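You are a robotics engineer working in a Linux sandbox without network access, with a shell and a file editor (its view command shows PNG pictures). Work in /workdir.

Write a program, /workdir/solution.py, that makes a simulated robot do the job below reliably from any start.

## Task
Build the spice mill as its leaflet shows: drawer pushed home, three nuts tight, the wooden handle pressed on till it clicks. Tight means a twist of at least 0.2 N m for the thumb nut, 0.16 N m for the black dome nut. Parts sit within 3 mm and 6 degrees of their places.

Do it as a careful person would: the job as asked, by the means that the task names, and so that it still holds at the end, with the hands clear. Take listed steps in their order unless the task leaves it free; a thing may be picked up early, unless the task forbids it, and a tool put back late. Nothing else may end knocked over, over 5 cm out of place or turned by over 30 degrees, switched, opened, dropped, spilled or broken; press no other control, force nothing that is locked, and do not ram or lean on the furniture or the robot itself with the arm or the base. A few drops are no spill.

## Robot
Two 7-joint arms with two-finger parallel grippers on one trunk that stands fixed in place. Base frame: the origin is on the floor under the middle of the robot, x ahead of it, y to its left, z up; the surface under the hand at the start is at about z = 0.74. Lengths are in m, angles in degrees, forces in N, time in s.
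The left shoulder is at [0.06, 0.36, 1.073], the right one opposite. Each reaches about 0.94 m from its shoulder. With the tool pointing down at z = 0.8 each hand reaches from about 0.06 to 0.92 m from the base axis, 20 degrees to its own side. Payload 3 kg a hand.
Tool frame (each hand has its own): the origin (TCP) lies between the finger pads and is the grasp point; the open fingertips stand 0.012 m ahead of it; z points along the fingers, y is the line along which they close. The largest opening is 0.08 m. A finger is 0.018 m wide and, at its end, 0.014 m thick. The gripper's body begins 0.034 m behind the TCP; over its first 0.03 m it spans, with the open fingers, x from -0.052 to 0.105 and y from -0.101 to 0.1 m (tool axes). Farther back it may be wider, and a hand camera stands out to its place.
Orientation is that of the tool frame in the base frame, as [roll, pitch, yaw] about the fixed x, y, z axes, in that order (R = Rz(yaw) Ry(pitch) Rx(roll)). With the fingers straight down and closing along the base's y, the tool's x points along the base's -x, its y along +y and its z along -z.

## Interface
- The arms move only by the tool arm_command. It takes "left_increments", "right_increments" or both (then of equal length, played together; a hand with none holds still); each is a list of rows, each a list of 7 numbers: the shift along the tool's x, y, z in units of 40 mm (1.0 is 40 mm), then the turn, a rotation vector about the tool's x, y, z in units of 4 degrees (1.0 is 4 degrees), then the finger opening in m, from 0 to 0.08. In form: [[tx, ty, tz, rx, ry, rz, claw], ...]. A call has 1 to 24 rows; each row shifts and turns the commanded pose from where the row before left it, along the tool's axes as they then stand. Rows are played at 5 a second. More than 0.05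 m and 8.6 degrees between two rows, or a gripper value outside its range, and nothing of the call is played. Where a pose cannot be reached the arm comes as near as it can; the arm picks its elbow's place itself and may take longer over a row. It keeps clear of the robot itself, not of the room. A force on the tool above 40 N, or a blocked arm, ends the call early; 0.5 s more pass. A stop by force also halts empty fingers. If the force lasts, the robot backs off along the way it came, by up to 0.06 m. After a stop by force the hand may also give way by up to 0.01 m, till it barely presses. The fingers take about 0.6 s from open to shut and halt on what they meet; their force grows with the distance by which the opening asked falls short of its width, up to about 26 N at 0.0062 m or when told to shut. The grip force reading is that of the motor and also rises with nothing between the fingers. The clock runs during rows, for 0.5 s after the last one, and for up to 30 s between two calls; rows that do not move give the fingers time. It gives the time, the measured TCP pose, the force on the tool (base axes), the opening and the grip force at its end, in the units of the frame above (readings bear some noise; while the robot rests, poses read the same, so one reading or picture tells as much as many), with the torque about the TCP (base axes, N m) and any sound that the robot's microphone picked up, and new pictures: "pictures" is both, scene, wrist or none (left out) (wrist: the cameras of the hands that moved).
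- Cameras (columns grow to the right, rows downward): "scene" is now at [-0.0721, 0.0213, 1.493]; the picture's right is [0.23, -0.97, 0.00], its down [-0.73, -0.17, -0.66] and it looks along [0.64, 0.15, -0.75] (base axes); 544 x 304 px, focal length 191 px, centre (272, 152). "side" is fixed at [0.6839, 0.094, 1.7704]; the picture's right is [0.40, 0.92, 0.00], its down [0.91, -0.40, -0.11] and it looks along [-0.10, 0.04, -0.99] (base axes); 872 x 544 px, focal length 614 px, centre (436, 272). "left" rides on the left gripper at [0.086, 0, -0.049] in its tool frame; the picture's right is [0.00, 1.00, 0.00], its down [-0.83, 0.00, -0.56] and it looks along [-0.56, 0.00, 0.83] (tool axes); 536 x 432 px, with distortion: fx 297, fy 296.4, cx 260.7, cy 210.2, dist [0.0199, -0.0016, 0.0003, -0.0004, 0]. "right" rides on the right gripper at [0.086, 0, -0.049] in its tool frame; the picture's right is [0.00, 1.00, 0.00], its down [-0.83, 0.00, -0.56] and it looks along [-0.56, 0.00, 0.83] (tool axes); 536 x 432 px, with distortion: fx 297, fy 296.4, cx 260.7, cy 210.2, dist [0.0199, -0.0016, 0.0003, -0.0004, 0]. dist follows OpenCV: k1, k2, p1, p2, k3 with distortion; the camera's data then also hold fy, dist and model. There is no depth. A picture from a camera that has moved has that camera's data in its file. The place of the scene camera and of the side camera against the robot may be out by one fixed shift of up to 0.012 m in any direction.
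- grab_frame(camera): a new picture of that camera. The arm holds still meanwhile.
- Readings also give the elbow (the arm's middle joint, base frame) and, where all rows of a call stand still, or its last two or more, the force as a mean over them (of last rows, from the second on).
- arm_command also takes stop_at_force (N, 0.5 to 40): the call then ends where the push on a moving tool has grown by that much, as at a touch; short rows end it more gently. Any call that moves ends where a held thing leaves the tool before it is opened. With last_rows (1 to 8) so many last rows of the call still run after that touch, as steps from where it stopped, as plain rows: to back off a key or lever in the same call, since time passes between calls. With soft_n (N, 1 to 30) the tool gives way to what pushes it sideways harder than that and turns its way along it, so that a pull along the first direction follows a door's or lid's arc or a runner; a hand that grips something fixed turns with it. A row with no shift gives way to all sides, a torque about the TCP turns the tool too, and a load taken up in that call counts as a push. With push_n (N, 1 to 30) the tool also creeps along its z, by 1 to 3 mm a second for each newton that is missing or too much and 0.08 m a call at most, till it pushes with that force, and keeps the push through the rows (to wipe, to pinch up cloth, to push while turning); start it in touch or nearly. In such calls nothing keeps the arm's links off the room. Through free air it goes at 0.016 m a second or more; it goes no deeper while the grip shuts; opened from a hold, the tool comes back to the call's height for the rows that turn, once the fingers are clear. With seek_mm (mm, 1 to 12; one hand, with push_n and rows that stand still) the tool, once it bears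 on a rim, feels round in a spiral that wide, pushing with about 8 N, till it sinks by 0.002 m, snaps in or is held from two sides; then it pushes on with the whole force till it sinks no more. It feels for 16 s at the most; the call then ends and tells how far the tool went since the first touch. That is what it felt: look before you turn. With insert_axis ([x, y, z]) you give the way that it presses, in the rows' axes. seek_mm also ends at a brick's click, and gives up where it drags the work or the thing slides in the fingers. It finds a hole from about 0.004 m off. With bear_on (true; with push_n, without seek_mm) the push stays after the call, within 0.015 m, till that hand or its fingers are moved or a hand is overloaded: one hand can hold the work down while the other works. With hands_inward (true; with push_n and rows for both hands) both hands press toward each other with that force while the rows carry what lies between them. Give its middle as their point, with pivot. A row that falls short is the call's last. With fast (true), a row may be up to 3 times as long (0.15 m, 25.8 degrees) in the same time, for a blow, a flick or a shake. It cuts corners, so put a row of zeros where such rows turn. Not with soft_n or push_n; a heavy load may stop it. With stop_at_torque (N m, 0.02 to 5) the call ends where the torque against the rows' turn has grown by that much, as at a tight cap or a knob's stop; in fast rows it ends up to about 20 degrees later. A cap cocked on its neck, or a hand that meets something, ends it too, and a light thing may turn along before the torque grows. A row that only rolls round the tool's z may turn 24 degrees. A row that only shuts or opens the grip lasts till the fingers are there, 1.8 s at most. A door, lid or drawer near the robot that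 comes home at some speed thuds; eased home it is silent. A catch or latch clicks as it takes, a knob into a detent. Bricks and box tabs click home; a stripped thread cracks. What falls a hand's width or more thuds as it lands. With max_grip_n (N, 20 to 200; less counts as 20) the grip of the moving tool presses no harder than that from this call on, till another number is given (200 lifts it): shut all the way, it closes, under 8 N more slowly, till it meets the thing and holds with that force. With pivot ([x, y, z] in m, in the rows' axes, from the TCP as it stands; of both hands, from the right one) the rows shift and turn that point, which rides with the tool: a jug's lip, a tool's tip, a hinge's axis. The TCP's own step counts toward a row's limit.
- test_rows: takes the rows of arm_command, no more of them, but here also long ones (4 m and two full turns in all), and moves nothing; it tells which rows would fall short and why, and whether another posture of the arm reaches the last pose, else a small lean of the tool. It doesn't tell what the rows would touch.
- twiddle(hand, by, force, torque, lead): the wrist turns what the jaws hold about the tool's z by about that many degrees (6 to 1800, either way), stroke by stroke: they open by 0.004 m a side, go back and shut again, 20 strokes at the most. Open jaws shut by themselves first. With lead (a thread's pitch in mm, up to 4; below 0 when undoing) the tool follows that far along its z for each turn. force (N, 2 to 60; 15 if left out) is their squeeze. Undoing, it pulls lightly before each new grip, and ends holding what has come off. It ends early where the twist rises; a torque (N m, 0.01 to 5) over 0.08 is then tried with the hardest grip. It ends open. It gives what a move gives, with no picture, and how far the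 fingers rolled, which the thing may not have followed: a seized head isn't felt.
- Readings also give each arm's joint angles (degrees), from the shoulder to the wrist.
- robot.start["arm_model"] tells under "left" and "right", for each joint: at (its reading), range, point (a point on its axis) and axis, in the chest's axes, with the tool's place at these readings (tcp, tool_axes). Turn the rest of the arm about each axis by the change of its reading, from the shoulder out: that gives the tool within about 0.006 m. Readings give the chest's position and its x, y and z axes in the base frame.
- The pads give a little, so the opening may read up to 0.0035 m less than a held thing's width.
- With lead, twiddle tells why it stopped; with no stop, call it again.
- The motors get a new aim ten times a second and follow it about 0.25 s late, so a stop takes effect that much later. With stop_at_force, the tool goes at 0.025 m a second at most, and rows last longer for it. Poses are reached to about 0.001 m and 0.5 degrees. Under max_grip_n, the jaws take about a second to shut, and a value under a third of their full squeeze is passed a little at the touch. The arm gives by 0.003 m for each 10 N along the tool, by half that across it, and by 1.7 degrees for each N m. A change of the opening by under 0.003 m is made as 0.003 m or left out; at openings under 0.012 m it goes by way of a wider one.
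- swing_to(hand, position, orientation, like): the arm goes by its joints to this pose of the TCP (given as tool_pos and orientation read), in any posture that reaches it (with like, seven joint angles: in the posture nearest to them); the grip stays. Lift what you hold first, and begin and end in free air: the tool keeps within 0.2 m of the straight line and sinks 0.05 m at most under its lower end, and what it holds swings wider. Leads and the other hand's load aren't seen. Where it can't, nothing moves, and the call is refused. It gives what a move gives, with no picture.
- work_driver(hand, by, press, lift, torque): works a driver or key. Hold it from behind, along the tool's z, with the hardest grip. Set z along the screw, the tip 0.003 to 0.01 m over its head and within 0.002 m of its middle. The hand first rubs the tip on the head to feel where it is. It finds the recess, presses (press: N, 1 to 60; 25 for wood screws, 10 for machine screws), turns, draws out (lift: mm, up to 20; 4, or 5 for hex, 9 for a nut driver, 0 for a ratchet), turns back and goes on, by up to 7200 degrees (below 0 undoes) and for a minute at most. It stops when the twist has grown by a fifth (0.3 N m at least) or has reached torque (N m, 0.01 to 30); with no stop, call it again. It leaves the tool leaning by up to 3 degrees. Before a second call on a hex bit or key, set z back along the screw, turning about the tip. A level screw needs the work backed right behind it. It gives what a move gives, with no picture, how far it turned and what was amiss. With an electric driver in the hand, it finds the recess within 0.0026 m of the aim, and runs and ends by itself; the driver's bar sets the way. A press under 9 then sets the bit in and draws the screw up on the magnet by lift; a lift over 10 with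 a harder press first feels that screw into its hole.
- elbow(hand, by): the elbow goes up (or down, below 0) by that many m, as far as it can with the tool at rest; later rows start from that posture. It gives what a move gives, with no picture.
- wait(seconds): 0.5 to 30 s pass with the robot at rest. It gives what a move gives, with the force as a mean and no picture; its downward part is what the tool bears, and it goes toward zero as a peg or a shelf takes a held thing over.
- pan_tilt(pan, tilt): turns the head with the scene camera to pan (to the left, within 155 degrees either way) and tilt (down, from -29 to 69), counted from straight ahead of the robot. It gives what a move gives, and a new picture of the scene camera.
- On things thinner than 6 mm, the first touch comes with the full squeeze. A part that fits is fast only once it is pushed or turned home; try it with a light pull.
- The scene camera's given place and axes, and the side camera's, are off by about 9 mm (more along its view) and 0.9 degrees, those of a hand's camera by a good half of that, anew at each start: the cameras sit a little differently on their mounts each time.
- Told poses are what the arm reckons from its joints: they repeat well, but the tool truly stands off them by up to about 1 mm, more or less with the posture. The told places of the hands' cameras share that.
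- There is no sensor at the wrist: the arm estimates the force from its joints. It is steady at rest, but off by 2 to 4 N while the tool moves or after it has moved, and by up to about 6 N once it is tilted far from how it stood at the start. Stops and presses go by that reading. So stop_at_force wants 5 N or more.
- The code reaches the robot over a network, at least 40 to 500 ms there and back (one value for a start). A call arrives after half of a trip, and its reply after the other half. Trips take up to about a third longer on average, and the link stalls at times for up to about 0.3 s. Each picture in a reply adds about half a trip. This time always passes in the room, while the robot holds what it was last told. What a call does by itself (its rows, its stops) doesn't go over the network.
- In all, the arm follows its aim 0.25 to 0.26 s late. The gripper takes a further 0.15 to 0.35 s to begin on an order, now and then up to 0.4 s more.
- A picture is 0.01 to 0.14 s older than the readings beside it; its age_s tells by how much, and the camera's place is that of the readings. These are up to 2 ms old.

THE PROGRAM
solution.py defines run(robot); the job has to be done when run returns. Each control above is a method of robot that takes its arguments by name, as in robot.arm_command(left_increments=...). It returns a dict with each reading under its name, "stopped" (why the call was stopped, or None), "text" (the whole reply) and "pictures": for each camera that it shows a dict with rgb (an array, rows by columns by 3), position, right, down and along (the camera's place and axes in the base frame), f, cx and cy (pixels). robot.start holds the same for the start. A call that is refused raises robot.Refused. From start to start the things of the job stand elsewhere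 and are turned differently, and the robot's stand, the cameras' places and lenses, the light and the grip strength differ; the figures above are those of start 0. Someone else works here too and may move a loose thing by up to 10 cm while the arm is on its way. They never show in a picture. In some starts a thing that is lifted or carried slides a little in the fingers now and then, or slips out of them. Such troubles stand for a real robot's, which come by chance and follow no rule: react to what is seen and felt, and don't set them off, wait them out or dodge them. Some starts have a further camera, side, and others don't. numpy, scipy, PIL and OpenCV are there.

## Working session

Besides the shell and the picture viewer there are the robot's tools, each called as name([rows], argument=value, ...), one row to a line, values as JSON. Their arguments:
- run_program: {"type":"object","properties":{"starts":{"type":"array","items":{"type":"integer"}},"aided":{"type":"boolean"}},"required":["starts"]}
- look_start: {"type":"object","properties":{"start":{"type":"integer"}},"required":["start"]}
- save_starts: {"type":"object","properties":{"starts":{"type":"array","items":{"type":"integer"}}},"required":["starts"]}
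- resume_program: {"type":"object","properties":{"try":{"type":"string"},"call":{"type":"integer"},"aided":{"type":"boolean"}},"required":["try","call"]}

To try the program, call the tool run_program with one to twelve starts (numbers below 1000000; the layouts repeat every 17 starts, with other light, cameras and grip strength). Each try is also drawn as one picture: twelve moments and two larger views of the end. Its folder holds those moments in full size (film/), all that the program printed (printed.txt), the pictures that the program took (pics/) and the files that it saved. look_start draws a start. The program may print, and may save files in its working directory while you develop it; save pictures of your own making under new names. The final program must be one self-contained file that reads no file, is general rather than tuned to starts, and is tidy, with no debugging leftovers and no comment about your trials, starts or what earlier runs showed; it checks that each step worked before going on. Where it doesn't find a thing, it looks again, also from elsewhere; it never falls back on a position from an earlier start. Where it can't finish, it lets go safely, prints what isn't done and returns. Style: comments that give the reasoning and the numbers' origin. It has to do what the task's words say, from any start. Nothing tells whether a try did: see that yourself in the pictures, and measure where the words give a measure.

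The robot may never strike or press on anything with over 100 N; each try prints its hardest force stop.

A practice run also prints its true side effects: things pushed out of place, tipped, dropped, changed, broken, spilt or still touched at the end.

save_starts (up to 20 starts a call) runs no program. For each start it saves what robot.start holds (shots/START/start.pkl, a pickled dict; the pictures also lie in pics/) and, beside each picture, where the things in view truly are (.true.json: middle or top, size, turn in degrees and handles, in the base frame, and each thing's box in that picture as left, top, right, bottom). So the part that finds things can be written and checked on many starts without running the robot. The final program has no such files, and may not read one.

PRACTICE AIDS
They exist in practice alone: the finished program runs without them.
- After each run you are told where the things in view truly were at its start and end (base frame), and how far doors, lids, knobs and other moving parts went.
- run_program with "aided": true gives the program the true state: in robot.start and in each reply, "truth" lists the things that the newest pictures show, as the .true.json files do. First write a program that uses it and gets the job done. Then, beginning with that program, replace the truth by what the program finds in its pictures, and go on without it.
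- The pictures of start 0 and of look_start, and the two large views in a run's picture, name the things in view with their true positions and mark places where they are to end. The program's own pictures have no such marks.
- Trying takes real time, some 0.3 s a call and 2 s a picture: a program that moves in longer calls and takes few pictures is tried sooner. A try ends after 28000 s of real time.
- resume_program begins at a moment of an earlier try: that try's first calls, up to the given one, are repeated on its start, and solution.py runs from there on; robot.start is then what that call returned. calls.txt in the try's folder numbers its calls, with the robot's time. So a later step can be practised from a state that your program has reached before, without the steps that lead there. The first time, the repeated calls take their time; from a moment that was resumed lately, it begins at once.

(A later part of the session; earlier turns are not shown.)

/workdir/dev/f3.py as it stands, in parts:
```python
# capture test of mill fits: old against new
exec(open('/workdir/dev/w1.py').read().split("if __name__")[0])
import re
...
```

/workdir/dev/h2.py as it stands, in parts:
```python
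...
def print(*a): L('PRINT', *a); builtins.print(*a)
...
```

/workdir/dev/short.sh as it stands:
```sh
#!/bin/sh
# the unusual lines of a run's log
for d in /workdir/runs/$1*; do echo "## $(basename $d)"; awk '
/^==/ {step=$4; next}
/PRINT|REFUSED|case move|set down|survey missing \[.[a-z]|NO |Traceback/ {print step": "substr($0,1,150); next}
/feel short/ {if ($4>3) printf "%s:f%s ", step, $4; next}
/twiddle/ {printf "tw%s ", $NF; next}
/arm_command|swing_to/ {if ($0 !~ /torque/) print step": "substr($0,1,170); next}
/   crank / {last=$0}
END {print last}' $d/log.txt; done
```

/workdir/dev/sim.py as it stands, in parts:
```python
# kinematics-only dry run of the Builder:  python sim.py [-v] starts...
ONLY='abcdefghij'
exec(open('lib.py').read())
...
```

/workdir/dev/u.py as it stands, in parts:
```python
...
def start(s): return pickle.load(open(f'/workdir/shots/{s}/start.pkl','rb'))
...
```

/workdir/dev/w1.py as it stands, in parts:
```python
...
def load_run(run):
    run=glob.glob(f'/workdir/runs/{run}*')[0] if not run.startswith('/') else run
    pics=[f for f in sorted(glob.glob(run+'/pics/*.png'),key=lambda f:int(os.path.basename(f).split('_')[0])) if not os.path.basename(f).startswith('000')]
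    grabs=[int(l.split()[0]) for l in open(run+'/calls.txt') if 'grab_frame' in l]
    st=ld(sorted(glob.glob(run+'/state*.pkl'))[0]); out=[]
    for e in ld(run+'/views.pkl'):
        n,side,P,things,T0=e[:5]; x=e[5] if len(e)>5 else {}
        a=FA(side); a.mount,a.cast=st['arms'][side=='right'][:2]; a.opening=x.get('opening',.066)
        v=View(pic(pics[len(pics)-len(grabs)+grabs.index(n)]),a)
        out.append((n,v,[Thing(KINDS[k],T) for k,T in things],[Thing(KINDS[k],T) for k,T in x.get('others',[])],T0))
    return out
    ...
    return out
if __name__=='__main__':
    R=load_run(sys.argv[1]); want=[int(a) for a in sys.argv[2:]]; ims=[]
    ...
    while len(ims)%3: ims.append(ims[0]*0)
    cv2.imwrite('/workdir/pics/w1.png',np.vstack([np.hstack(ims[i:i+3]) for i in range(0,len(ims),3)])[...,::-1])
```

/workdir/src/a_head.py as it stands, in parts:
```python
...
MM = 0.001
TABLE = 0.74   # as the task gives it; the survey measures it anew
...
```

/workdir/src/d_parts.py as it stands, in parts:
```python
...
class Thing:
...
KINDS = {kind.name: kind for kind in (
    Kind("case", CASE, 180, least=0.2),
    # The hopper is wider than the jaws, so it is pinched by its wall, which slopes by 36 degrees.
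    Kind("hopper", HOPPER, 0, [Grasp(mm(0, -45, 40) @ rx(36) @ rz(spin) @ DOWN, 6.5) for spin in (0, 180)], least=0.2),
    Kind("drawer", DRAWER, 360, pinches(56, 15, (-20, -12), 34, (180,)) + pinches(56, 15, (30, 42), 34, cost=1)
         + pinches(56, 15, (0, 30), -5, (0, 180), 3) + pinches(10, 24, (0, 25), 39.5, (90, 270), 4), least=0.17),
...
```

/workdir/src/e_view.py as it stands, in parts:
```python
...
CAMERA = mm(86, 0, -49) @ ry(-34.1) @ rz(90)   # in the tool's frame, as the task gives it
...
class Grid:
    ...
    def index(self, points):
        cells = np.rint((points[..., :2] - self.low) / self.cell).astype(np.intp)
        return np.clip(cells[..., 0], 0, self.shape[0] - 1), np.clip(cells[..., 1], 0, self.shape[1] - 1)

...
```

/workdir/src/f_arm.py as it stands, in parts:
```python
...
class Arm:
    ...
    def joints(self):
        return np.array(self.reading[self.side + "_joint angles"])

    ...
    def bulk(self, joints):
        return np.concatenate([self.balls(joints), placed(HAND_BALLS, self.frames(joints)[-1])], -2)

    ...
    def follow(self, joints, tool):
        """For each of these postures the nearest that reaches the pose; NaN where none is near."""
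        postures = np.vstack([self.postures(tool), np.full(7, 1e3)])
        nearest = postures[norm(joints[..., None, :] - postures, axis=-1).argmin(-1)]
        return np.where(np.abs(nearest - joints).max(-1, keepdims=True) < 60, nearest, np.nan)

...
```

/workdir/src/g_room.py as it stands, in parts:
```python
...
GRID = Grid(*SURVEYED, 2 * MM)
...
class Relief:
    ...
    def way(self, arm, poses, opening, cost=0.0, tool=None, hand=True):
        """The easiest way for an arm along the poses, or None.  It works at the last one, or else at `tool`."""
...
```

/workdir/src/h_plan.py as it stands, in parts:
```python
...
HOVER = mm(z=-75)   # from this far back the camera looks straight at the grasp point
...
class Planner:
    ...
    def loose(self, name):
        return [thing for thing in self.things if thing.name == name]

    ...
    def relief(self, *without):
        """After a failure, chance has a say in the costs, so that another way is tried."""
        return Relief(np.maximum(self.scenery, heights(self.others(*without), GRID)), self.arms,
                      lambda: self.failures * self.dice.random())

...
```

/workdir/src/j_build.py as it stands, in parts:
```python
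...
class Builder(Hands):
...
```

run_program(starts=[0,2,3,9,10], aided=true)

```text
start 0: the program ran to its end; ended at 1416 s after 479 calls; force stops 0; side effects: none; picture: runs/035_start0/film.png
truly, at the start (base frame, m): mill case middle [0.585, 0.084, 0.802], turned -80.0 degrees; mill drawer middle [0.514, -0.1, 0.758], turned 93.0 degrees; grinding ring middle [0.689, 0.303, 0.751], turned -73.0 degrees; mill spindle middle [0.728, 0.156, 0.792], turned 79.0 degrees; copper hopper middle [0.43, 0.184, 0.76], turned 43.0 degrees; bridge bar middle [0.641, -0.142, 0.758], turned -91.0 degrees; nylon washer middle [0.757, -0.115, 0.756], turned -91.0 degrees; steel collar middle [0.751, 0.425, 0.748], turned -64.0 degrees; red crank middle [0.777, -0.14, 0.762], turned -122.0 degrees; thumb nut middle [0.577, 0.236, 0.747], turned 72.0 degrees; thumb nut middle [0.47, 0.429, 0.747], turned -26.0 degrees; black dome nut middle [0.659, 0.378, 0.751], turned -41.0 degrees; wooden crank handle middle [0.717, 0.056, 0.753], turned 128.0 degrees; brass post middle [0.5, -0.319, 0.787], turned -90.0 degrees; mill parts rest middle [0.696, -0.143, 0.747], turned -91.0 degrees; spindle holder middle [0.505, 0.35, 0.749], turned -90.0 degrees
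truly, at the end (base frame, m): mill case middle [0.601, 0.121, 0.802], turned -136.0 degrees; mill drawer middle [0.58, 0.1, 0.77], turned -136.0 degrees; grinding ring middle [0.6, 0.121, 0.807], turned -89.0 degrees; mill spindle middle [0.601, 0.121, 0.843], turned 43.0 degrees; copper hopper middle [0.6, 0.12, 0.824], turned 43.0 degrees; bridge bar middle [0.601, 0.121, 0.849], turned -136.0 degrees; nylon washer middle [0.601, 0.121, 0.855], turned -60.0 degrees; steel collar middle [0.601, 0.121, 0.865], turned -94.0 degrees; red crank middle [0.573, 0.094, 0.883], turned -136.0 degrees; thumb nut middle [0.556, 0.077, 0.86], turned 68.0 degrees; thumb nut middle [0.646, 0.166, 0.86], turned -101.0 degrees; black dome nut middle [0.601, 0.121, 0.895], turned -103.0 degrees; wooden crank handle middle [0.541, 0.063, 0.894], turned -47.0 degrees; brass post middle [0.5, -0.363, 0.787], turned -90.0 degrees; brass post middle [0.5, -0.319, 0.787], turned -90.0 degrees; brass post middle [0.5, -0.407, 0.787], turned -90.0 degrees
Attempt 1 at the nut failed: the fingers did not close on the nut.
The mill is built. 478 calls, t=1416, cpu 227

start 2: the program ran to its end; ended at 1362 s after 493 calls; force stops 0; side effects: none; picture: runs/035_start2/film.png
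truly, at the start (base frame, m): mill case middle [0.48, 0.229, 0.802], turned -69.0 degrees; mill drawer middle [0.401, 0.021, 0.758], turned 156.0 degrees; grinding ring middle [0.664, 0.179, 0.751], turned -7.0 degrees; mill spindle middle [0.555, 0.477, 0.792], turned -56.0 degrees; copper hopper middle [0.84, 0.546, 0.76], turned -19.0 degrees; bridge bar middle [0.651, -0.005, 0.758], turned -104.0 degrees; nylon washer middle [0.77, -0.003, 0.756], turned -104.0 degrees; steel collar middle [0.737, 0.497, 0.748], turned 134.0 degrees; red crank middle [0.731, -0.083, 0.761], turned -104.0 degrees; thumb nut middle [0.669, 0.495, 0.747], turned -137.0 degrees; thumb nut middle [0.598, 0.162, 0.747], turned 46.0 degrees; black dome nut middle [0.899, 0.429, 0.751], turned -152.0 degrees; wooden crank handle middle [0.651, 0.245, 0.753], turned -162.0 degrees; mill parts rest middle [0.704, -0.018, 0.747], turned -104.0 degrees; spindle holder middle [0.596, 0.443, 0.749], turned -103.0 degrees; brass post middle [0.55, -0.219, 0.787], turned -90.0 degrees
truly, at the end (base frame, m): mill case middle [0.479, 0.229, 0.802], turned -70.0 degrees; mill drawer middle [0.49, 0.2, 0.77], turned -70.0 degrees; grinding ring middle [0.479, 0.229, 0.807], turned 13.0 degrees; mill spindle middle [0.479, 0.23, 0.843], turned -161.0 degrees; copper hopper middle [0.479, 0.229, 0.824], turned 62.0 degrees; bridge bar middle [0.479, 0.23, 0.849], turned 110.0 degrees; nylon washer middle [0.479, 0.23, 0.855], turned -69.0 degrees; steel collar middle [0.478, 0.231, 0.865], turned 91.0 degrees; red crank middle [0.49, 0.194, 0.883], turned -71.0 degrees; thumb nut middle [0.457, 0.288, 0.86], turned -179.0 degrees; thumb nut middle [0.501, 0.17, 0.86], turned 14.0 degrees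; black dome nut middle [0.478, 0.231, 0.895], turned -63.0 degrees; wooden crank handle middle [0.505, 0.152, 0.894], turned 20.0 degrees; brass post middle [0.55, -0.351, 0.787], turned -90.0 degrees; brass post middle [0.55, -0.307, 0.787], turned -90.0 degrees
Attempt 1 at the dome failed: the dome does not go on.
The mill is built. 492 calls, t=1362, cpu 129

start 3: the program ran to its end; ended at 377 s after 216 calls; force stops 0; side effects: none; picture: runs/035_start3/film.png
truly, at the start (base frame, m): mill case middle [0.545, 0.148, 0.802], turned -87.0 degrees; mill drawer middle [0.483, -0.016, 0.758], turned 4.0 degrees; grinding ring middle [0.388, 0.197, 0.751], turned 104.0 degrees; mill spindle middle [0.757, 0.48, 0.792], turned 52.0 degrees; copper hopper middle [0.699, 0.243, 0.76], turned 7.0 degrees; bridge bar middle [0.662, -0.03, 0.758], turned -87.0 degrees; nylon washer middle [0.775, 0.006, 0.756], turned -87.0 degrees; steel collar middle [0.394, 0.372, 0.748], turned 117.0 degrees; red crank middle [0.782, -0.085, 0.755], turned -148.0 degrees; thumb nut middle [0.648, 0.41, 0.747], turned -140.0 degrees; thumb nut middle [0.792, 0.489, 0.747], turned 144.0 degrees; black dome nut middle [0.748, 0.37, 0.751], turned 72.0 degrees; wooden crank handle middle [0.593, 0.336, 0.753], turned -51.0 degrees; spindle holder middle [0.505, 0.45, 0.749], turned -90.0 degrees; brass post middle [0.5, -0.219, 0.787], turned -90.0 degrees; mill parts rest middle [0.717, -0.027, 0.747], turned -87.0 degrees
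truly, at the end (base frame, m): mill case middle [0.545, 0.148, 0.802], turned -87.0 degrees; mill drawer middle [0.479, -0.018, 0.758], turned 4.0 degrees; grinding ring middle [0.388, 0.197, 0.751], turned 104.0 degrees; mill spindle middle [0.757, 0.48, 0.792], turned 52.0 degrees; copper hopper middle [0.699, 0.243, 0.76], turned 7.0 degrees; bridge bar middle [0.662, -0.03, 0.758], turned -87.0 degrees; nylon washer middle [0.775, 0.006, 0.756], turned -87.0 degrees; steel collar middle [0.394, 0.372, 0.748], turned 117.0 degrees; red crank middle [0.782, -0.085, 0.755], turned -148.0 degrees; thumb nut middle [0.648, 0.41, 0.747], turned -140.0 degrees; thumb nut middle [0.792, 0.489, 0.747], turned 144.0 degrees; black dome nut middle [0.748, 0.37, 0.751], turned 72.0 degrees; wooden crank handle middle [0.593, 0.336, 0.753], turned -51.0 degrees; brass post middle [0.5, -0.351, 0.787], turned -90.0 degrees; brass post middle [0.5, -0.307, 0.787], turned -90.0 degrees; brass post middle [0.5, -0.263, 0.787], turned -90.0 degrees
Attempt 1 at the drawer failed: the fingers met something on their way to the drawer.
Attempt 2 at the drawer failed: the fingers met something on their way to the drawer.
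Attempt 3 at the drawer failed: the fingers met something on their way to the drawer.
Attempt 4 at the drawer failed: the fingers met something on their way to the drawer.
Not done: drawer, ring, spindle, hopper, bar, nut, nut, washer, collar, crank, dome, handle 216 calls, t=377, cpu 128

start 9: the program ran to its end; ended at 1890 s after 705 calls; force stops 0; side effects: none; picture: runs/035_start9/film.png
truly, at the start (base frame, m): mill case middle [0.617, 0.096, 0.802], turned -115.0 degrees; mill drawer middle [0.493, -0.158, 0.758], turned 73.0 degrees; grinding ring middle [0.398, -0.029, 0.751], turned 75.0 degrees; mill spindle middle [0.785, 0.284, 0.792], turned 130.0 degrees; copper hopper middle [0.618, 0.27, 0.76], turned 79.0 degrees; bridge bar middle [0.676, -0.172, 0.758], turned -62.0 degrees; nylon washer middle [0.763, -0.091, 0.756], turned -62.0 degrees; steel collar middle [0.569, 0.432, 0.748], turned 72.0 degrees; red crank middle [0.769, -0.177, 0.755], turned -153.0 degrees; thumb nut middle [0.72, 0.371, 0.747], turned -34.0 degrees; thumb nut middle [0.802, 0.376, 0.747], turned -161.0 degrees; black dome nut middle [0.439, 0.192, 0.751], turned 148.0 degrees; wooden crank handle middle [0.772, 0.112, 0.753], turned 47.0 degrees; spindle holder middle [0.505, 0.35, 0.749], turned -90.0 degrees; mill parts rest middle [0.724, -0.146, 0.747], turned -62.0 degrees; brass post middle [0.5, -0.319, 0.787], turned -90.0 degrees
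truly, at the end (base frame, m): mill case middle [0.585, 0.109, 0.802], turned -90.0 degrees; mill drawer middle [0.584, 0.079, 0.77], turned -90.0 degrees; grinding ring middle [0.585, 0.11, 0.807], turned 60.0 degrees; mill spindle middle [0.585, 0.109, 0.843], turned 83.0 degrees; copper hopper middle [0.585, 0.11, 0.824], turned 17.0 degrees; bridge bar middle [0.585, 0.11, 0.849], turned 90.0 degrees; nylon washer middle [0.585, 0.11, 0.855], turned -46.0 degrees; steel collar middle [0.585, 0.11, 0.865], turned 10.0 degrees; red crank middle [0.583, 0.071, 0.883], turned -93.0 degrees; thumb nut middle [0.585, 0.046, 0.86], turned -100.0 degrees; thumb nut middle [0.585, 0.172, 0.86], turned 148.0 degrees; black dome nut middle [0.585, 0.109, 0.894], turned 143.0 degrees; wooden crank handle middle [0.772, 0.115, 0.752], turned 83.0 degrees; brass post middle [0.5, -0.363, 0.787], turned -90.0 degrees; brass post middle [0.5, -0.319, 0.787], turned -90.0 degrees; brass post middle [0.5, -0.407, 0.787], turned -90.0 degrees
Attempt 1 at the hopper failed: the fingers did not close on the hopper.
Attempt 1 at the crank failed: no hand can get at the crank.
Attempt 2 at the crank failed: no hand can get at the crank.
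Attempt 1 at the handle failed: the fingers met something on their way to the handle.
Attempt 2 at the handle failed: the fingers met something on their way to the handle.
Attempt 3 at the handle failed: the fingers met something on their way to the handle.
Attempt 4 at the handle failed: the fingers met something on their way to the handle.
Not done: handle 705 calls, t=1890, cpu 381

start 10: the program ran to its end; ended at 1669 s after 665 calls; force stops 0; side effects: none; picture: runs/035_start10/film.png
truly, at the start (base frame, m): mill case middle [0.577, 0.184, 0.802], turned -96.0 degrees; mill drawer middle [0.34, 0.087, 0.758], turned 112.0 degrees; grinding ring middle [0.71, 0.331, 0.751], turned 123.0 degrees; mill spindle middle [0.617, 0.504, 0.792], turned 145.0 degrees; copper hopper middle [0.592, 0.41, 0.76], turned -92.0 degrees; bridge bar middle [0.608, 0.002, 0.758], turned -106.0 degrees; nylon washer middle [0.726, 0.0, 0.756], turned -106.0 degrees; steel collar middle [0.679, 0.463, 0.748], turned -19.0 degrees; red crank middle [0.751, -0.017, 0.762], turned -117.0 degrees; thumb nut middle [0.694, 0.398, 0.747], turned 58.0 degrees; thumb nut middle [0.449, 0.221, 0.747], turned -169.0 degrees; black dome nut middle [0.679, 0.163, 0.751], turned -123.0 degrees; wooden crank handle middle [0.486, 0.336, 0.753], turned -123.0 degrees; spindle holder middle [0.505, 0.45, 0.749], turned -90.0 degrees; mill parts rest middle [0.661, -0.013, 0.747], turned -106.0 degrees; brass post middle [0.5, -0.219, 0.787], turned -90.0 degrees
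truly, at the end (base frame, m): mill case middle [0.569, 0.182, 0.802], turned -105.0 degrees; mill drawer middle [0.562, 0.153, 0.77], turned -105.0 degrees; grinding ring middle [0.57, 0.182, 0.807], turned 58.0 degrees; mill spindle middle [0.569, 0.183, 0.843], turned 75.0 degrees; copper hopper middle [0.57, 0.181, 0.824], turned -91.0 degrees; bridge bar middle [0.57, 0.183, 0.849], turned -105.0 degrees; nylon washer middle [0.57, 0.183, 0.855], turned -92.0 degrees; steel collar middle [0.569, 0.184, 0.865], turned -58.0 degrees; red crank middle [0.56, 0.146, 0.883], turned -104.0 degrees; thumb nut middle [0.585, 0.243, 0.86], turned -155.0 degrees; thumb nut middle [0.553, 0.122, 0.86], turned 170.0 degrees; black dome nut middle [0.57, 0.183, 0.895], turned -143.0 degrees; wooden crank handle middle [0.549, 0.104, 0.894], turned 30.0 degrees; brass post middle [0.5, -0.351, 0.787], turned -90.0 degrees; brass post middle [0.5, -0.307, 0.787], turned -90.0 degrees; brass post middle [0.5, -0.263, 0.787], turned -90.0 degrees
Attempt 1 at the nut failed: the nut slipped out of the fingers.
Attempt 1 at the collar failed: the collar slipped out of the fingers.
Attempt 1 at the crank failed: the fingers did not close on the crank.
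Attempt 2 at the crank failed: the fingers did not close on the crank.
Attempt 1 at the dome failed: the fingers met the crank's end.
The mill is built. 665 calls, t=1669, cpu 361
```

```bash
cd /workdir; dev/short.sh 035
```

```text
## 035_start0
drawer:   case move (array([0.6 , 0.12]), -135, 'right')
drawer:   case moved [0.601 0.121] -135.2
drawer:   case move None
drawer:f3.5 hopper:f16.2 hopper:f3.5 nut: PRINT Attempt 1 at the nut failed: the fingers did not close on the nut.
nut:    #208 measure nutx1 5v edge 0.03 col 0.08 NO err [-86.5, -33.6, 0.5] tilt 0/0
tw1080.0 tw990.0 tw111.0 nut:f6.7 nut:f6.2 tw1080.0 tw1000.0 tw87.0 washer:f3.5 crank:f8.5 crank:   #316 set down
crank:f10.0 crank:f9.9 crank:f9.9 crank:f10.3 crank:f9.5 dome:f3.5 tw1080.0 tw940.0 tw20.0 handle: REFUSED swing_to it found no way there; nothing moved
handle:     #472 arm_command left [-4.7, 1.6, 25.8] None snap 
handle: PRINT The mill is built. 478 calls, t=1416, cpu 227
   crank -0.0 d-s -146 s-c -1 c-m 0
## 035_start10
drawer:   case move (array([0.57, 0.18]), -105, 'left')
drawer:   case moved [0.57  0.178] -105.0
drawer:   case move None
drawer:f3.9 nut:f7.3 nut:f7.0 nut:f7.5 nut:f7.8 nut:f7.3 nut:f5.7 tw1080.0 tw930.0 tw243.0 nut:     #201 swing_to left [-1.2, -0.3, 1.1] stopped (left hand): the held thing left the tool; the commanded pose is now the measured one  
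nut: PRINT Attempt 1 at the nut failed: the nut slipped out of the fingers.
nut:f8.4 nut:f8.1 nut:f7.3 nut:f9.2 nut:f9.0 nut:f8.9 nut:f8.9 tw1080.0 tw1030.0 tw42.0 collar:     #320 swing_to left [-2.1, -1.3, 2.9] stopped (left hand): the held thing left the tool; the commanded pose is now the measured one  
collar: PRINT Attempt 1 at the collar failed: the collar slipped out of the fingers.
crank: PRINT Attempt 1 at the crank failed: the fingers did not close on the crank.
crank: PRINT Attempt 2 at the crank failed: the fingers did not close on the crank.
dome:f3.6 dome:f10.0 dome: PRINT Attempt 1 at the dome failed: the fingers met the crank's end.
tw1080.0 tw960.0 handle:     #659 arm_command left [-3.5, 0.5, 25.7] None snap 
handle: PRINT The mill is built. 665 calls, t=1669, cpu 361
   crank 1.0 d-s 142 s-c -1 c-m 1
## 035_start2
drawer:   case move None
drawer:f5.5 spindle:f3.1 nut:f6.7 tw1020.0 tw900.0 tw260.0 tw1080.0 tw910.0 tw174.0 dome:f5.2 dome:f5.0 dome:f5.3 dome:f5.1 dome:f5.2 dome:f5.5 dome:f5.2 dome:f5.0 dome:f5.3 dome:f5.5 dome:f5.4 dome:f5.6 dome:f5.4 dome:f5.8 dome:f5.9 dome:f5.5 dome:f5.5 dome:f6.0 dome: PRINT Attempt 1 at the dome failed: the dome does not go on.
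dome:   #358 survey missing ['dome'] [0.479 0.228] -70
dome: REFUSED swing_to it found no way there; nothing moved
dome:   #365 set down
dome:f3.5 tw1080.0 tw960.0 handle:f12.9 handle:f12.8 handle:f13.0 handle:f11.5 handle:f10.3 handle:     #486 arm_command left [-3.3, 1.5, 26.2] None snap 
handle: PRINT The mill is built. 492 calls, t=1362, cpu 129
   crank -0.9 d-s 98 s-c 0 c-m -1
## 035_start3
drawer:   case move None
drawer:f3.1 drawer: PRINT Attempt 1 at the drawer failed: the fingers met something on their way to the drawer.
drawer:   case move None
drawer:f3.2 drawer: PRINT Attempt 2 at the drawer failed: the fingers met something on their way to the drawer.
drawer:   case move None
drawer:f3.3 drawer: PRINT Attempt 3 at the drawer failed: the fingers met something on their way to the drawer.
drawer:   case move None
drawer: PRINT Attempt 4 at the drawer failed: the fingers met something on their way to the drawer.
drawer: PRINT Not done: drawer, ring, spindle, hopper, bar, nut, nut, washer, collar, crank, dome, handle 216 calls, t=377, cpu 128

## 035_start9
drawer:   case move (array([0.585, 0.105]), -90, 'right')
drawer:   case moved [0.587 0.107] -90.2
drawer:   case move None
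drawer:f67.6 drawer:f4.0 spindle:f3.7 hopper: PRINT Attempt 1 at the hopper failed: the fingers did not close on the hopper.
hopper:    #175 measure hopperx1 5v edge 0.07 col 0.23 NO err [-45.4, 30.0, 0.0] tilt 0/0
nut:f5.7 tw1060.0 tw900.0 tw209.0 tw1080.0 tw940.0 tw128.0 crank: PRINT Attempt 1 at the crank failed: no hand can get at the crank.
crank: PRINT Attempt 2 at the crank failed: no hand can get at the crank.
crank:   #405 set down
tw1080.0 tw960.0 handle:     #507 arm_command left [-1.5, 0.0, 2.2] stopped in row 14 (left hand): the arm was blocked (forearm on something outside); the commanded pose is now t  
handle:f20.1 handle:     #508 arm_command left [-0.5, -0.9, -0.6] stopped in row 9 (left hand): the arm was blocked (forearm on something outside); the commanded pose is now th  
handle:f21.6 handle: PRINT Attempt 1 at the handle failed: the fingers met something on their way to the handle.
handle:     #576 arm_command left [-0.1, -1.1, 0.0] stopped in row 11 (left hand): the arm was blocked (forearm on something outside); the commanded pose is now t  
handle:f19.2 handle:     #577 arm_command left [0.5, -1.5, -0.2] stopped in row 5 (left hand): the arm was blocked (forearm on something outside); the commanded pose is now th  
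handle:f19.1 handle: PRINT Attempt 2 at the handle failed: the fingers met something on their way to the handle.
handle:     #641 arm_command left [-0.6, 3.4, 1.8] stopped in row 10 (left hand): the arm was blocked (forearm on something outside); the commanded pose is now t  
handle:f24.2 handle:     #642 arm_command left [-0.2, -0.4, -1.6] stopped in row 8 (left hand): the arm was blocked (forearm on something outside); the commanded pose is now th  
handle:f25.6 handle: PRINT Attempt 3 at the handle failed: the fingers met something on their way to the handle.
handle:     #701 arm_command left [-0.1, 0.6, 0.2] stopped in row 12 (left hand): the arm was blocked (forearm on something outside); the commanded pose is now t  
handle:f25.0 handle:     #702 arm_command left [1.0, 2.5, -1.1] stopped in row 8 (left hand): the arm was blocked (forearm on something outside); the commanded pose is now th  
handle:f25.2 handle: PRINT Attempt 4 at the handle failed: the fingers met something on their way to the handle.
handle: PRINT Not done: handle 705 calls, t=1890, cpu 381
   crank -0.5 d-s 59 s-c -5 c-m -2
```

```bash
cd /workdir && grep -v "casex" runs/035_start3/log.txt | cut -c1-140 | head -24; echo; sed -n '/== .* nut/,$p' runs/035_start10/log.txt | grep -v "wrench\|twiddle\|feel short [0-9]\.\|inspect" | cut -c1-150 | head -90
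```

```text
  #46 survey missing [] [0.545 0.148] -87
== #46 t=62 drawer
  case move None
   #49 measure drawerx1 1v edge 0.66 col 0.82 ok err [-0.0, -2.0, -0.2] yaw 0.1 tilt 0/0
    #51 feel short 3.1
    #52 feel short 2.7
PRINT Attempt 1 at the drawer failed: the fingers met something on their way to the drawer.
  #100 survey missing [] [0.545 0.149] -87
== #100 t=165 drawer
  case move None
   #103 measure drawerx1 1v edge 0.65 col 0.84 ok err [0.0, -1.7, -0.2] yaw 0.2 tilt 0/0
    #105 feel short 3.2
    #106 feel short 3.0
PRINT Attempt 2 at the drawer failed: the fingers met something on their way to the drawer.
  #154 survey missing [] [0.545 0.148] -87
== #154 t=246 drawer
  case move None
   #157 measure drawerx1 1v edge 0.66 col 0.81 ok err [0.4, -1.3, -0.2] yaw -0.8 tilt 0/0
    #159 feel short 2.7
    #160 feel short 3.3
PRINT Attempt 3 at the drawer failed: the fingers met something on their way to the drawer.
  #208 survey missing [] [0.545 0.148] -87
== #208 t=350 drawer
  case move None

== #149 t=297 nut
   #153 measure nutx1 1v edge 0.65 col 0.83 ok err [0.4, 0.5, 0.5] tilt 0/0
  #157 took nut left lean 0 width 25.5 cost 0.2
   #161 measure casex6 1v edge 0.44 col 0.58 ok err [0.2, 0.9, 0.4] yaw -0.2 tilt 0/0
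   #161 in hand [-0.8, 0.2, 2.2] [0.0, 1.1, -0.0] ev 0.51 err [-0.0, 0.6, 0.6] tilt 1/0
   #184 measure casex7 1v edge 0.52 col 0.59 ok err [1.2, 1.1, -0.6] yaw 0.5 tilt 0/0
   #184 measure nutx1 1v edge 0.64 col 0.81 ok err [0.1, -0.1, -0.7] tilt 0/0
   #186 measure casex7 1v edge 0.53 col 0.57 ok err [1.2, 1.0, -0.5] yaw 0.4 tilt 0/0
   #186 measure nutx1 1v edge 0.57 col 0.77 ok err [0.3, -0.2, -0.5] tilt 0/0
   #194 measure casex7 1v edge 0.57 col 0.54 ok err [0.2, 0.4, -1.4] yaw 0.4 tilt 0/0
   #194 measure nutx1 1v edge 0.75 col 0.70 ok err [0.1, 0.2, -0.4] tilt 0/0
== #194 t=531 nut
   #196 measure nutx1 1v edge 0.86 col 0.38 ok err [0.5, 0.2, 0.5] tilt 0/0
  #200 took nut left lean 0 width 26.0 cost 0.0
    #201 swing_to left [-1.2, -0.3, 1.1] stopped (left hand): the held thing left the tool; the commanded pose is now the measured one  
PRINT Attempt 1 at the nut failed: the nut slipped out of the fingers.
   #248 measure casex7 5v edge 0.55 col 0.62 ok err [1.0, 0.6, -1.4] yaw 0.2 tilt 0/0
  #248 survey missing [] [0.571 0.183] -106
== #248 t=600 nut
   #252 measure nutx1 1v edge 0.72 col 0.75 ok err [0.6, 0.4, 0.5] tilt 0/0
  #256 took nut left lean 0 width 26.0 cost 0.4
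   #260 measure casex7 1v edge 0.55 col 0.59 ok err [1.0, 0.4, -1.1] yaw 0.5 tilt 0/0
   #260 in hand [0.4, 0.1, -0.7] [0.0, 0.8, -0.0] ev 0.57 err [0.3, -0.5, 0.6] tilt 1/0
   #286 measure casex8 1v edge 0.61 col 0.61 ok err [0.7, 0.9, -1.6] yaw 0.5 tilt 0/0
   #286 measure nutx1 1v edge 0.66 col 0.72 ok err [0.8, 1.2, -1.3] tilt 0/0
   #288 measure casex8 1v edge 0.61 col 0.73 ok err [0.2, 0.5, -1.3] yaw 0.6 tilt 0/0
   #288 measure nutx1 1v edge 0.67 col 0.72 ok err [0.1, 1.0, -0.8] tilt 0/0
   #296 measure casex8 1v edge 0.55 col 0.52 ok err [0.5, 0.5, -0.4] yaw 0.2 tilt 0/0
   #296 measure nutx1 1v edge 0.60 col 0.86 ok err [0.6, 1.2, 0.6] tilt 0/0
== #296 t=830 washer
   #299 measure washerx1 1v edge 0.77 col 0.84 ok err [0.0, 0.1, 0.0] tilt 0/0
  #303 took washer left lean 0 width 24.1 cost 1.7
   #307 measure casex8 1v edge 0.52 col 0.55 ok err [1.0, 0.7, -0.9] yaw 0.2 tilt 0/0
   #307 in hand [-1.0, 0.2, -0.1] [-0.0, 0.7, 0.0] ev 0.11 err [1.7, -0.0, -1.3] tilt 1/0
   #313 measure casex9 1v edge 0.53 col 0.57 ok err [0.9, 0.6, -1.2] yaw 0.1 tilt 0/0
   #313 measure washerx1 1v edge 0.73 col 0.73 ok err [0.6, -0.5, -1.5] tilt 0/0
== #313 t=861 collar
   #315 measure collarx1 1v edge 0.75 col 0.82 ok err [-0.4, -0.7, -0.2] tilt 0/0
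  #319 took collar left lean 0 width 24.1 cost 0.0
    #320 swing_to left [-2.1, -1.3, 2.9] stopped (left hand): the held thing left the tool; the commanded pose is now the measured one  
PRINT Attempt 1 at the collar failed: the collar slipped out of the fingers.
   #366 measure casex9 5v edge 0.56 col 0.62 ok err [0.9, 0.8, -1.2] yaw -0.1 tilt 0/0
  #366 survey missing [] [0.57  0.183] -105
== #366 t=928 collar
   #370 measure collarx1 1v edge 0.74 col 0.83 ok err [-0.2, -0.4, -0.2] tilt 0/0
  #374 took collar left lean 0 width 23.8 cost 0.3
   #377 measure casex9 1v edge 0.54 col 0.63 ok err [0.9, 1.2, -0.9] yaw 0.0 tilt 0/0
   #377 in hand [-0.4, 0.0, -0.7] [-0.0, -0.9, -0.0] ev 0.47 err [0.1, 0.1, 0.0] tilt 1/0
   #382 measure casex10 1v edge 0.51 col 0.61 ok err [0.9, 1.0, -1.0] yaw 0.0 tilt 0/0
   #382 measure collarx1 1v edge 0.66 col 0.81 ok err [0.5, -0.3, -0.9] tilt 0/0
== #382 t=973 crank
   #386 measure crankx1 1v edge 0.77 col 0.87 ok err [0.1, 1.4, -1.0] yaw 0.4 tilt 37/39
PRINT Attempt 1 at the crank failed: the fingers did not close on the crank.
   #439 measure casex10 5v edge 0.56 col 0.61 ok err [1.1, 0.7, -1.0] yaw -0.1 tilt 0/0
  #439 survey missing [] [0.57  0.183] -105
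== #439 t=1080 crank
   #442 measure crankx1 1v edge 0.64 col 0.70 ok err [2.5, 1.5, 9.5] yaw 2.2 tilt 20/0
PRINT Attempt 2 at the crank failed: the fingers did not close on the crank.
   #494 measure casex10 5v edge 0.55 col 0.59 ok err [1.0, 0.8, -1.0] yaw -0.2 tilt 0/0
  #494 survey missing [] [0.57  0.183] -105
== #494 t=1183 crank
   #497 measure crankx1 1v edge 0.68 col 0.71 ok err [0.1, -0.1, 2.8] yaw 0.8 tilt 5/0
  #501 took crank right lean 20 width 22.7 cost 1.8
   #505 measure casex10 1v edge 0.56 col 0.55 ok err [0.9, 1.5, -0.7] yaw -0.0 tilt 0/0
   #505 in hand [0.6, 0.0, 6.9] [-0.5, 5.5, 0.0] ev 0.54 err [0.0, 1.3, 0.6] yaw -0.2 tilt 5/5
   #510 measure casex11 1v edge 0.54 col 0.57 ok err [0.3, 1.6, -1.8] yaw -0.6 tilt 0/0
   #510 measure crankx1 1v edge 0.80 col 0.85 ok err [0.5, 0.3, -1.7] yaw 0.5 tilt 5/7
   #511 measure casex11 1v edge 0.65 col 0.59 ok err [0.5, 1.6, -1.5] yaw -0.5 tilt 0/0
   #511 measure crankx1 1v edge 0.81 col 0.84 ok err [0.5, 0.5, -1.7] yaw 0.5 tilt 5/7
   crank 44.0 d-s 119 s-c 0 c-m 43
== #511 t=1243 dome
   #515 measure domex1 1v edge 0.80 col 0.73 ok err [-0.3, 0.2, 0.0] tilt 0/0
  #519 took dome left lean 15 width 24.6 cost 0.8
   #523 measure casex11 1v edge 0.43 col 0.39 ok err [-0.2, 0.2, -0.9] yaw -0.2 tilt 0/0
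   #523 in hand [0.5, 0.2, -1.0] [-0.0, -0.5, 0.0] ev 0.44 err [0.0, 0.3, -0.2] tilt 0/0
   #528 measure casex12 1v edge 0.47 col 0.41 ok err [-0.2, 0.5, -0.5] yaw -0.4 tilt 0/0
   #528 measure domex1 1v edge 0.81 col 0.71 ok err [-0.1, -0.3, 0.2] tilt 0/0
   #529 measure casex12 1v edge 0.48 col 0.42 ok err [-0.6, 0.5, -1.0] yaw -0.5 tilt 0/0
   #529 measure crankx1 1v edge 0.74 col 0.37 ok err [-1.6, -2.1, -3.1] yaw -1.6 tilt 8/7
   crank 41.9 d-s 134 s-c 0 c-m 43
    #534 feel short 10.0
PRINT Attempt 1 at the dome failed: the fingers met the crank's end.
   #583 measure casex12 5v edge 0.54 col 0.58 ok err [1.0, 1.1, -1.0] yaw 0.1 tilt 0/0
  #583 survey missing [] [0.57  0.183] -105
== #583 t=1356 dome
   #590 measure casex12 1v edge 0.55 col 0.58 ok err [0.8, 1.2, -0.7] yaw 0.1 tilt 0/0
   #590 measure domex1 1v edge 0.72 col 0.88 ok err [0.8, 0.4, 0.1] tilt 0/0
   #616 measure casex12 1v edge 0.46 col 0.44 ok err [0.9, 0.1, -0.1] yaw -0.3 tilt 0/0
   #616 measure domex1 1v edge 0.77 col 0.69 ok err [0.9, 0.3, 0.6] tilt 0/0
== #618 t=1573 handle
```

View /workdir/runs/035_start9/film.png

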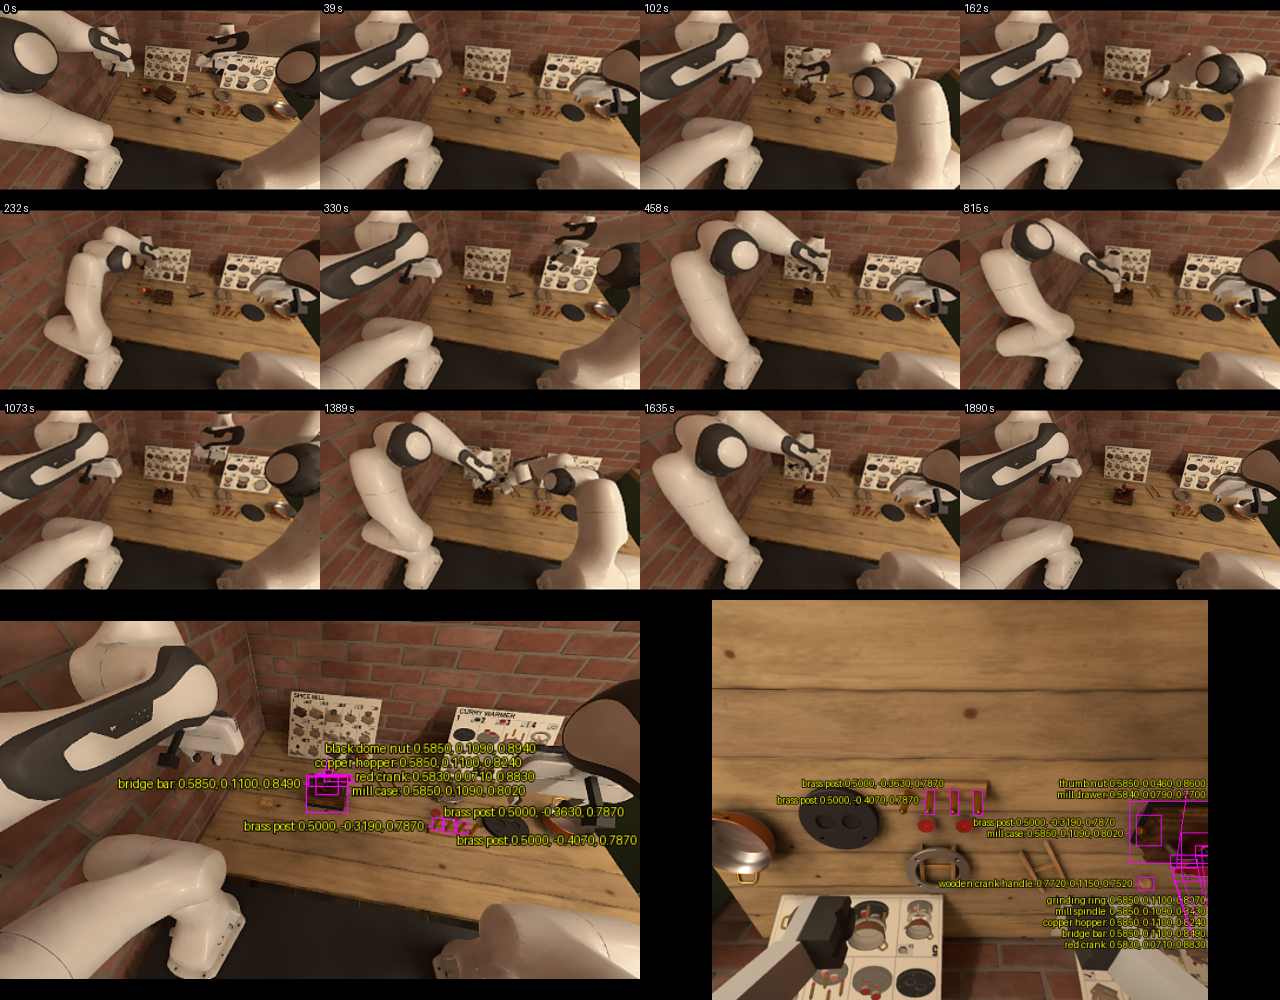

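```bash
cd /workdir && sed -n '/== .* crank/,$p' runs/035_start9/log.txt | grep -v "wrench\|twiddle\|inspect\|casex" | cut -c1-150 | head -40; cat dev/plot.py | head -30; ls runs/035_start9/film
```

```text
== #298 t=927 crank
PRINT Attempt 1 at the crank failed: no hand can get at the crank.
  #345 survey missing [] [0.585 0.109] -90
== #345 t=1000 crank
PRINT Attempt 2 at the crank failed: no hand can get at the crank.
  #391 survey missing [] [0.585 0.109] -90
== #391 t=1084 crank
   #394 measure crankx1 1v edge 0.66 col 0.73 ok err [-0.4, -0.5, -0.5] yaw 0.6 tilt 42/42
  #398 took crank right lean 22 width 24.7 cost 3.9
   #405 measure crankx1 1v edge 0.68 col 0.71 ok err [1.9, 0.2, 0.0] yaw 0.7 tilt 0/0
  #405 set down
   #407 measure crankx1 1v edge 0.75 col 0.92 ok err [1.2, 1.0, 0.0] yaw 0.1 tilt 0/0
  #411 took crank right lean 15 width 23.6 cost 0.6
   #415 in hand [-0.1, -0.1, 0.5] [-0.3, 1.1, 0.4] ev 0.61 err [0.8, 0.9, 0.3] yaw 0.7 tilt 1/0
   #420 measure crankx1 1v edge 0.73 col 0.91 ok err [1.1, 0.8, 1.8] yaw 0.1 tilt 1/4
   #421 measure crankx1 1v edge 0.70 col 0.91 ok err [1.0, 0.8, -0.1] yaw 0.1 tilt 2/4
   crank 30.2 d-s 32 s-c -4 c-m 30
== #421 t=1185 dome
   #425 measure domex1 1v edge 0.78 col 0.73 ok err [-0.6, 1.1, 0.0] tilt 0/0
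  #429 took dome left lean 0 width 25.0 cost 0.3
   #433 in hand [-0.8, 0.0, 0.3] [-0.0, 0.1, 0.0] ev 0.54 err [-0.2, -0.1, -0.5] tilt 0/0
    #435 feel short 2.7
   #438 measure domex1 1v edge 0.83 col 0.78 ok err [-1.0, -0.4, -0.4] tilt 0/0
   #439 measure crankx1 1v edge 0.64 col 0.78 ok err [-0.0, -0.7, -1.7] yaw 0.4 tilt 7/7
   crank 26.3 d-s 47 s-c 0 c-m 26
   #447 measure domex1 1v edge 0.84 col 0.83 ok err [-1.2, -0.6, -0.3] tilt 0/0
   #480 measure domex1 1v edge 0.80 col 0.76 ok err [-0.6, -0.1, -0.7] tilt 0/0
== #482 t=1452 handle
   #486 measure crankx1 1v edge 0.61 col 0.67 ok err [0.3, 0.3, -0.9] yaw 0.5 tilt 2/1
   crank 24.3 d-s 59 s-c 0 c-m 24
   #493 measure crankx1 1v edge 0.76 col 0.34 ok err [-0.2, -0.7, -1.8] yaw -0.1 tilt 1/1
   crank 6.0 d-s 60 s-c -7 c-m 6
   #495 measure crankx1 1v edge 0.71 col 0.41 ok err [-0.3, -0.9, -2.1] yaw -0.0 tilt 1/1
   crank 5.9 d-s 60 s-c -7 c-m 6
   #502 measure crankx1 1v edge 0.74 col 0.29 ok err [-0.4, -1.1, -1.7] yaw 0.0 tilt 1/1
   crank 0.8 d-s 60 s-c -8 c-m 1
   #505 measure handlex1 1v edge 0.72 col 0.63 ok err [-0.2, 0.4, -0.3] tilt 78/78
    #507 arm_command left [-1.5, 0.0, 2.2] stopped in row 14 (left hand): the arm was blocked (forearm on something outside); the commanded pose is no
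    #507 feel short 20.1
    #508 arm_command left [-0.5, -0.9, -0.6] stopped in row 9 (left hand): the arm was blocked (forearm on something outside); the commanded pose is n
from u import *
ims=[]
for s in range(17):
    im=np.full((330,400,3),255,np.uint8); S=420
    def P(p): return (int((0.62-p[1])*S),int((1.02-p[0])*S))
    o=offset(s)
    cv2.line(im,P([0,0.53+o[1]]),P([1.2,0.53+o[1]]),(200,80,60),2)
    cv2.line(im,P([0.837+o[0],-0.085+o[1]]),P([0.837+o[0],0.33+o[1]]),(0,0,0),2)
    for y in (.36,-.36): cv2.circle(im,P([.06,y]),int(.8*S),(200,200,255),1)
    for t in truth(s):
        c=np.array(t['centre'][:2]); a=np.radians(t['yaw']); u=np.array([np.cos(a),np.sin(a)]); v=np.array([-u[1],u[0]])
        def box(x0,x1,w,col): cv2.polylines(im,[np.array([P(c+u*x+v*y) for x,y in((x0,-w),(x1,-w),(x1,w),(x0,w))])],True,col,1)
        sx,sy=t['size'][:2]; n=t['name']
        col={'red crank':(255,0,0),'thumb nut':(220,170,0),'copper hopper':(220,100,0),'mill spindle':(0,0,255),'wooden crank handle':(200,0,200),'mill parts rest':(150,150,150),'spindle holder':(150,150,150)}.get(n,(0,0,0))
        if abs(sx-sy)<.003 and n!='spindle holder': cv2.circle(im,P(c),int(sx/2*S),col,1 if n!='black dome nut' else -1)
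        else: box(-sx/2,sx/2,sy/2,col)
        if n=='mill case': box(.078,.078+.135,.03,(0,200,0))
        if n=='mill drawer': cv2.circle(im,P(c+u*.06),3,(220,170,0),-1)
    cv2.putText(im,str(s),(360,20),0,.7,(0,0,0),2); ims.append(im)
montage(ims,'../pics/a.png',4)
00_0s.png
01_39s.png
02_102s.png
03_162s.png
04_232s.png
05_330s.png
06_458s.png
07_815s.png
08_1073s.png
09_1389s.png
10_1635s.png
11_1890s.png
```

```bash
cd /workdir/dev && cat > g1.py <<'E'
# map + arm balls for a recorded view:  g1.py RUN STEP CALL
ONLY='abcdefghij'
exec(open('/workdir/dev/w1.py').read().split("if __name__")[0])
run,step,call=sys.argv[1],sys.argv[2],int(sys.argv[3])
d=glob.glob(f'/workdir/runs/{run}*')[0]; st=ld(d+f'/state{step}.pkl')
class R0: start=start(int(d.split('start')[1])%17); Refused=KeyError
P=Builder(R0); P.things,P.mill=([Thing(KINDS[n],T) for n,T in st[k]] for k in('things','mill')); P.table,P.scenery=st['table'],st['scenery']
n,v,things,others,T0=[r for r in load_run(run) if r[0]==call][0]
arm=P.arms[v.arm.side=='right']; hover=v.told@inv(CAMERA); tool=hover@inv(HOVER)
print('tool',tool[:3,3].round(3),'z',tool[:3,2].round(2),'x',tool[:3,0].round(2), 'in part',(inv(things[0].pose)@tool).round(3)[:3])
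rel=P.relief(*P.loose(things[0].name)); w=rel.way(arm,[hover,tool],.038); q=arm.follow(w.joints,tool); print(w.joints.round(),q.round(),w.cost)
top=P.relief().top; im=cv2.applyColorMap(np.uint8(np.clip(top/.3,0,1)*255),cv2.COLORMAP_JET); im=cv2.resize(im,None,fx=2,fy=2,interpolation=0)
for b in arm.bulk(q):
    i,j=GRID.index(b[None,:3]); cv2.circle(im,(int(j[0]*2),int(i[0]*2)),int(b[3]/MM),(255,255,255),1); cv2.putText(im,f'{(b[2]-TABLE)*1e3:.0f}',(int(j[0]*2)-10,int(i[0]*2)),0,.4,(255,255,255),1)
cv2.imwrite('/workdir/pics/w1.png',np.hstack([im[200:,300:1300],cv2.resize(np.uint8(v.rgb[...,::-1]),(869,700))]))
E
python g1.py 035_start9 11 505
```

```text
tool [0.763 0.104 0.756] z [ 0.29  0.32 -0.9 ] x [0.61 0.66 0.43] in part [[-0.616 -0.003  0.788 -0.001]
 [-0.011  1.    -0.005 -0.001]
 [-0.788 -0.011 -0.616  0.03 ]]
[ 13.  51.  17.  83. -51.  51. -75.] [ 12.  60.  16.  76. -54.  48. -75.] 2.5460004460741503
```

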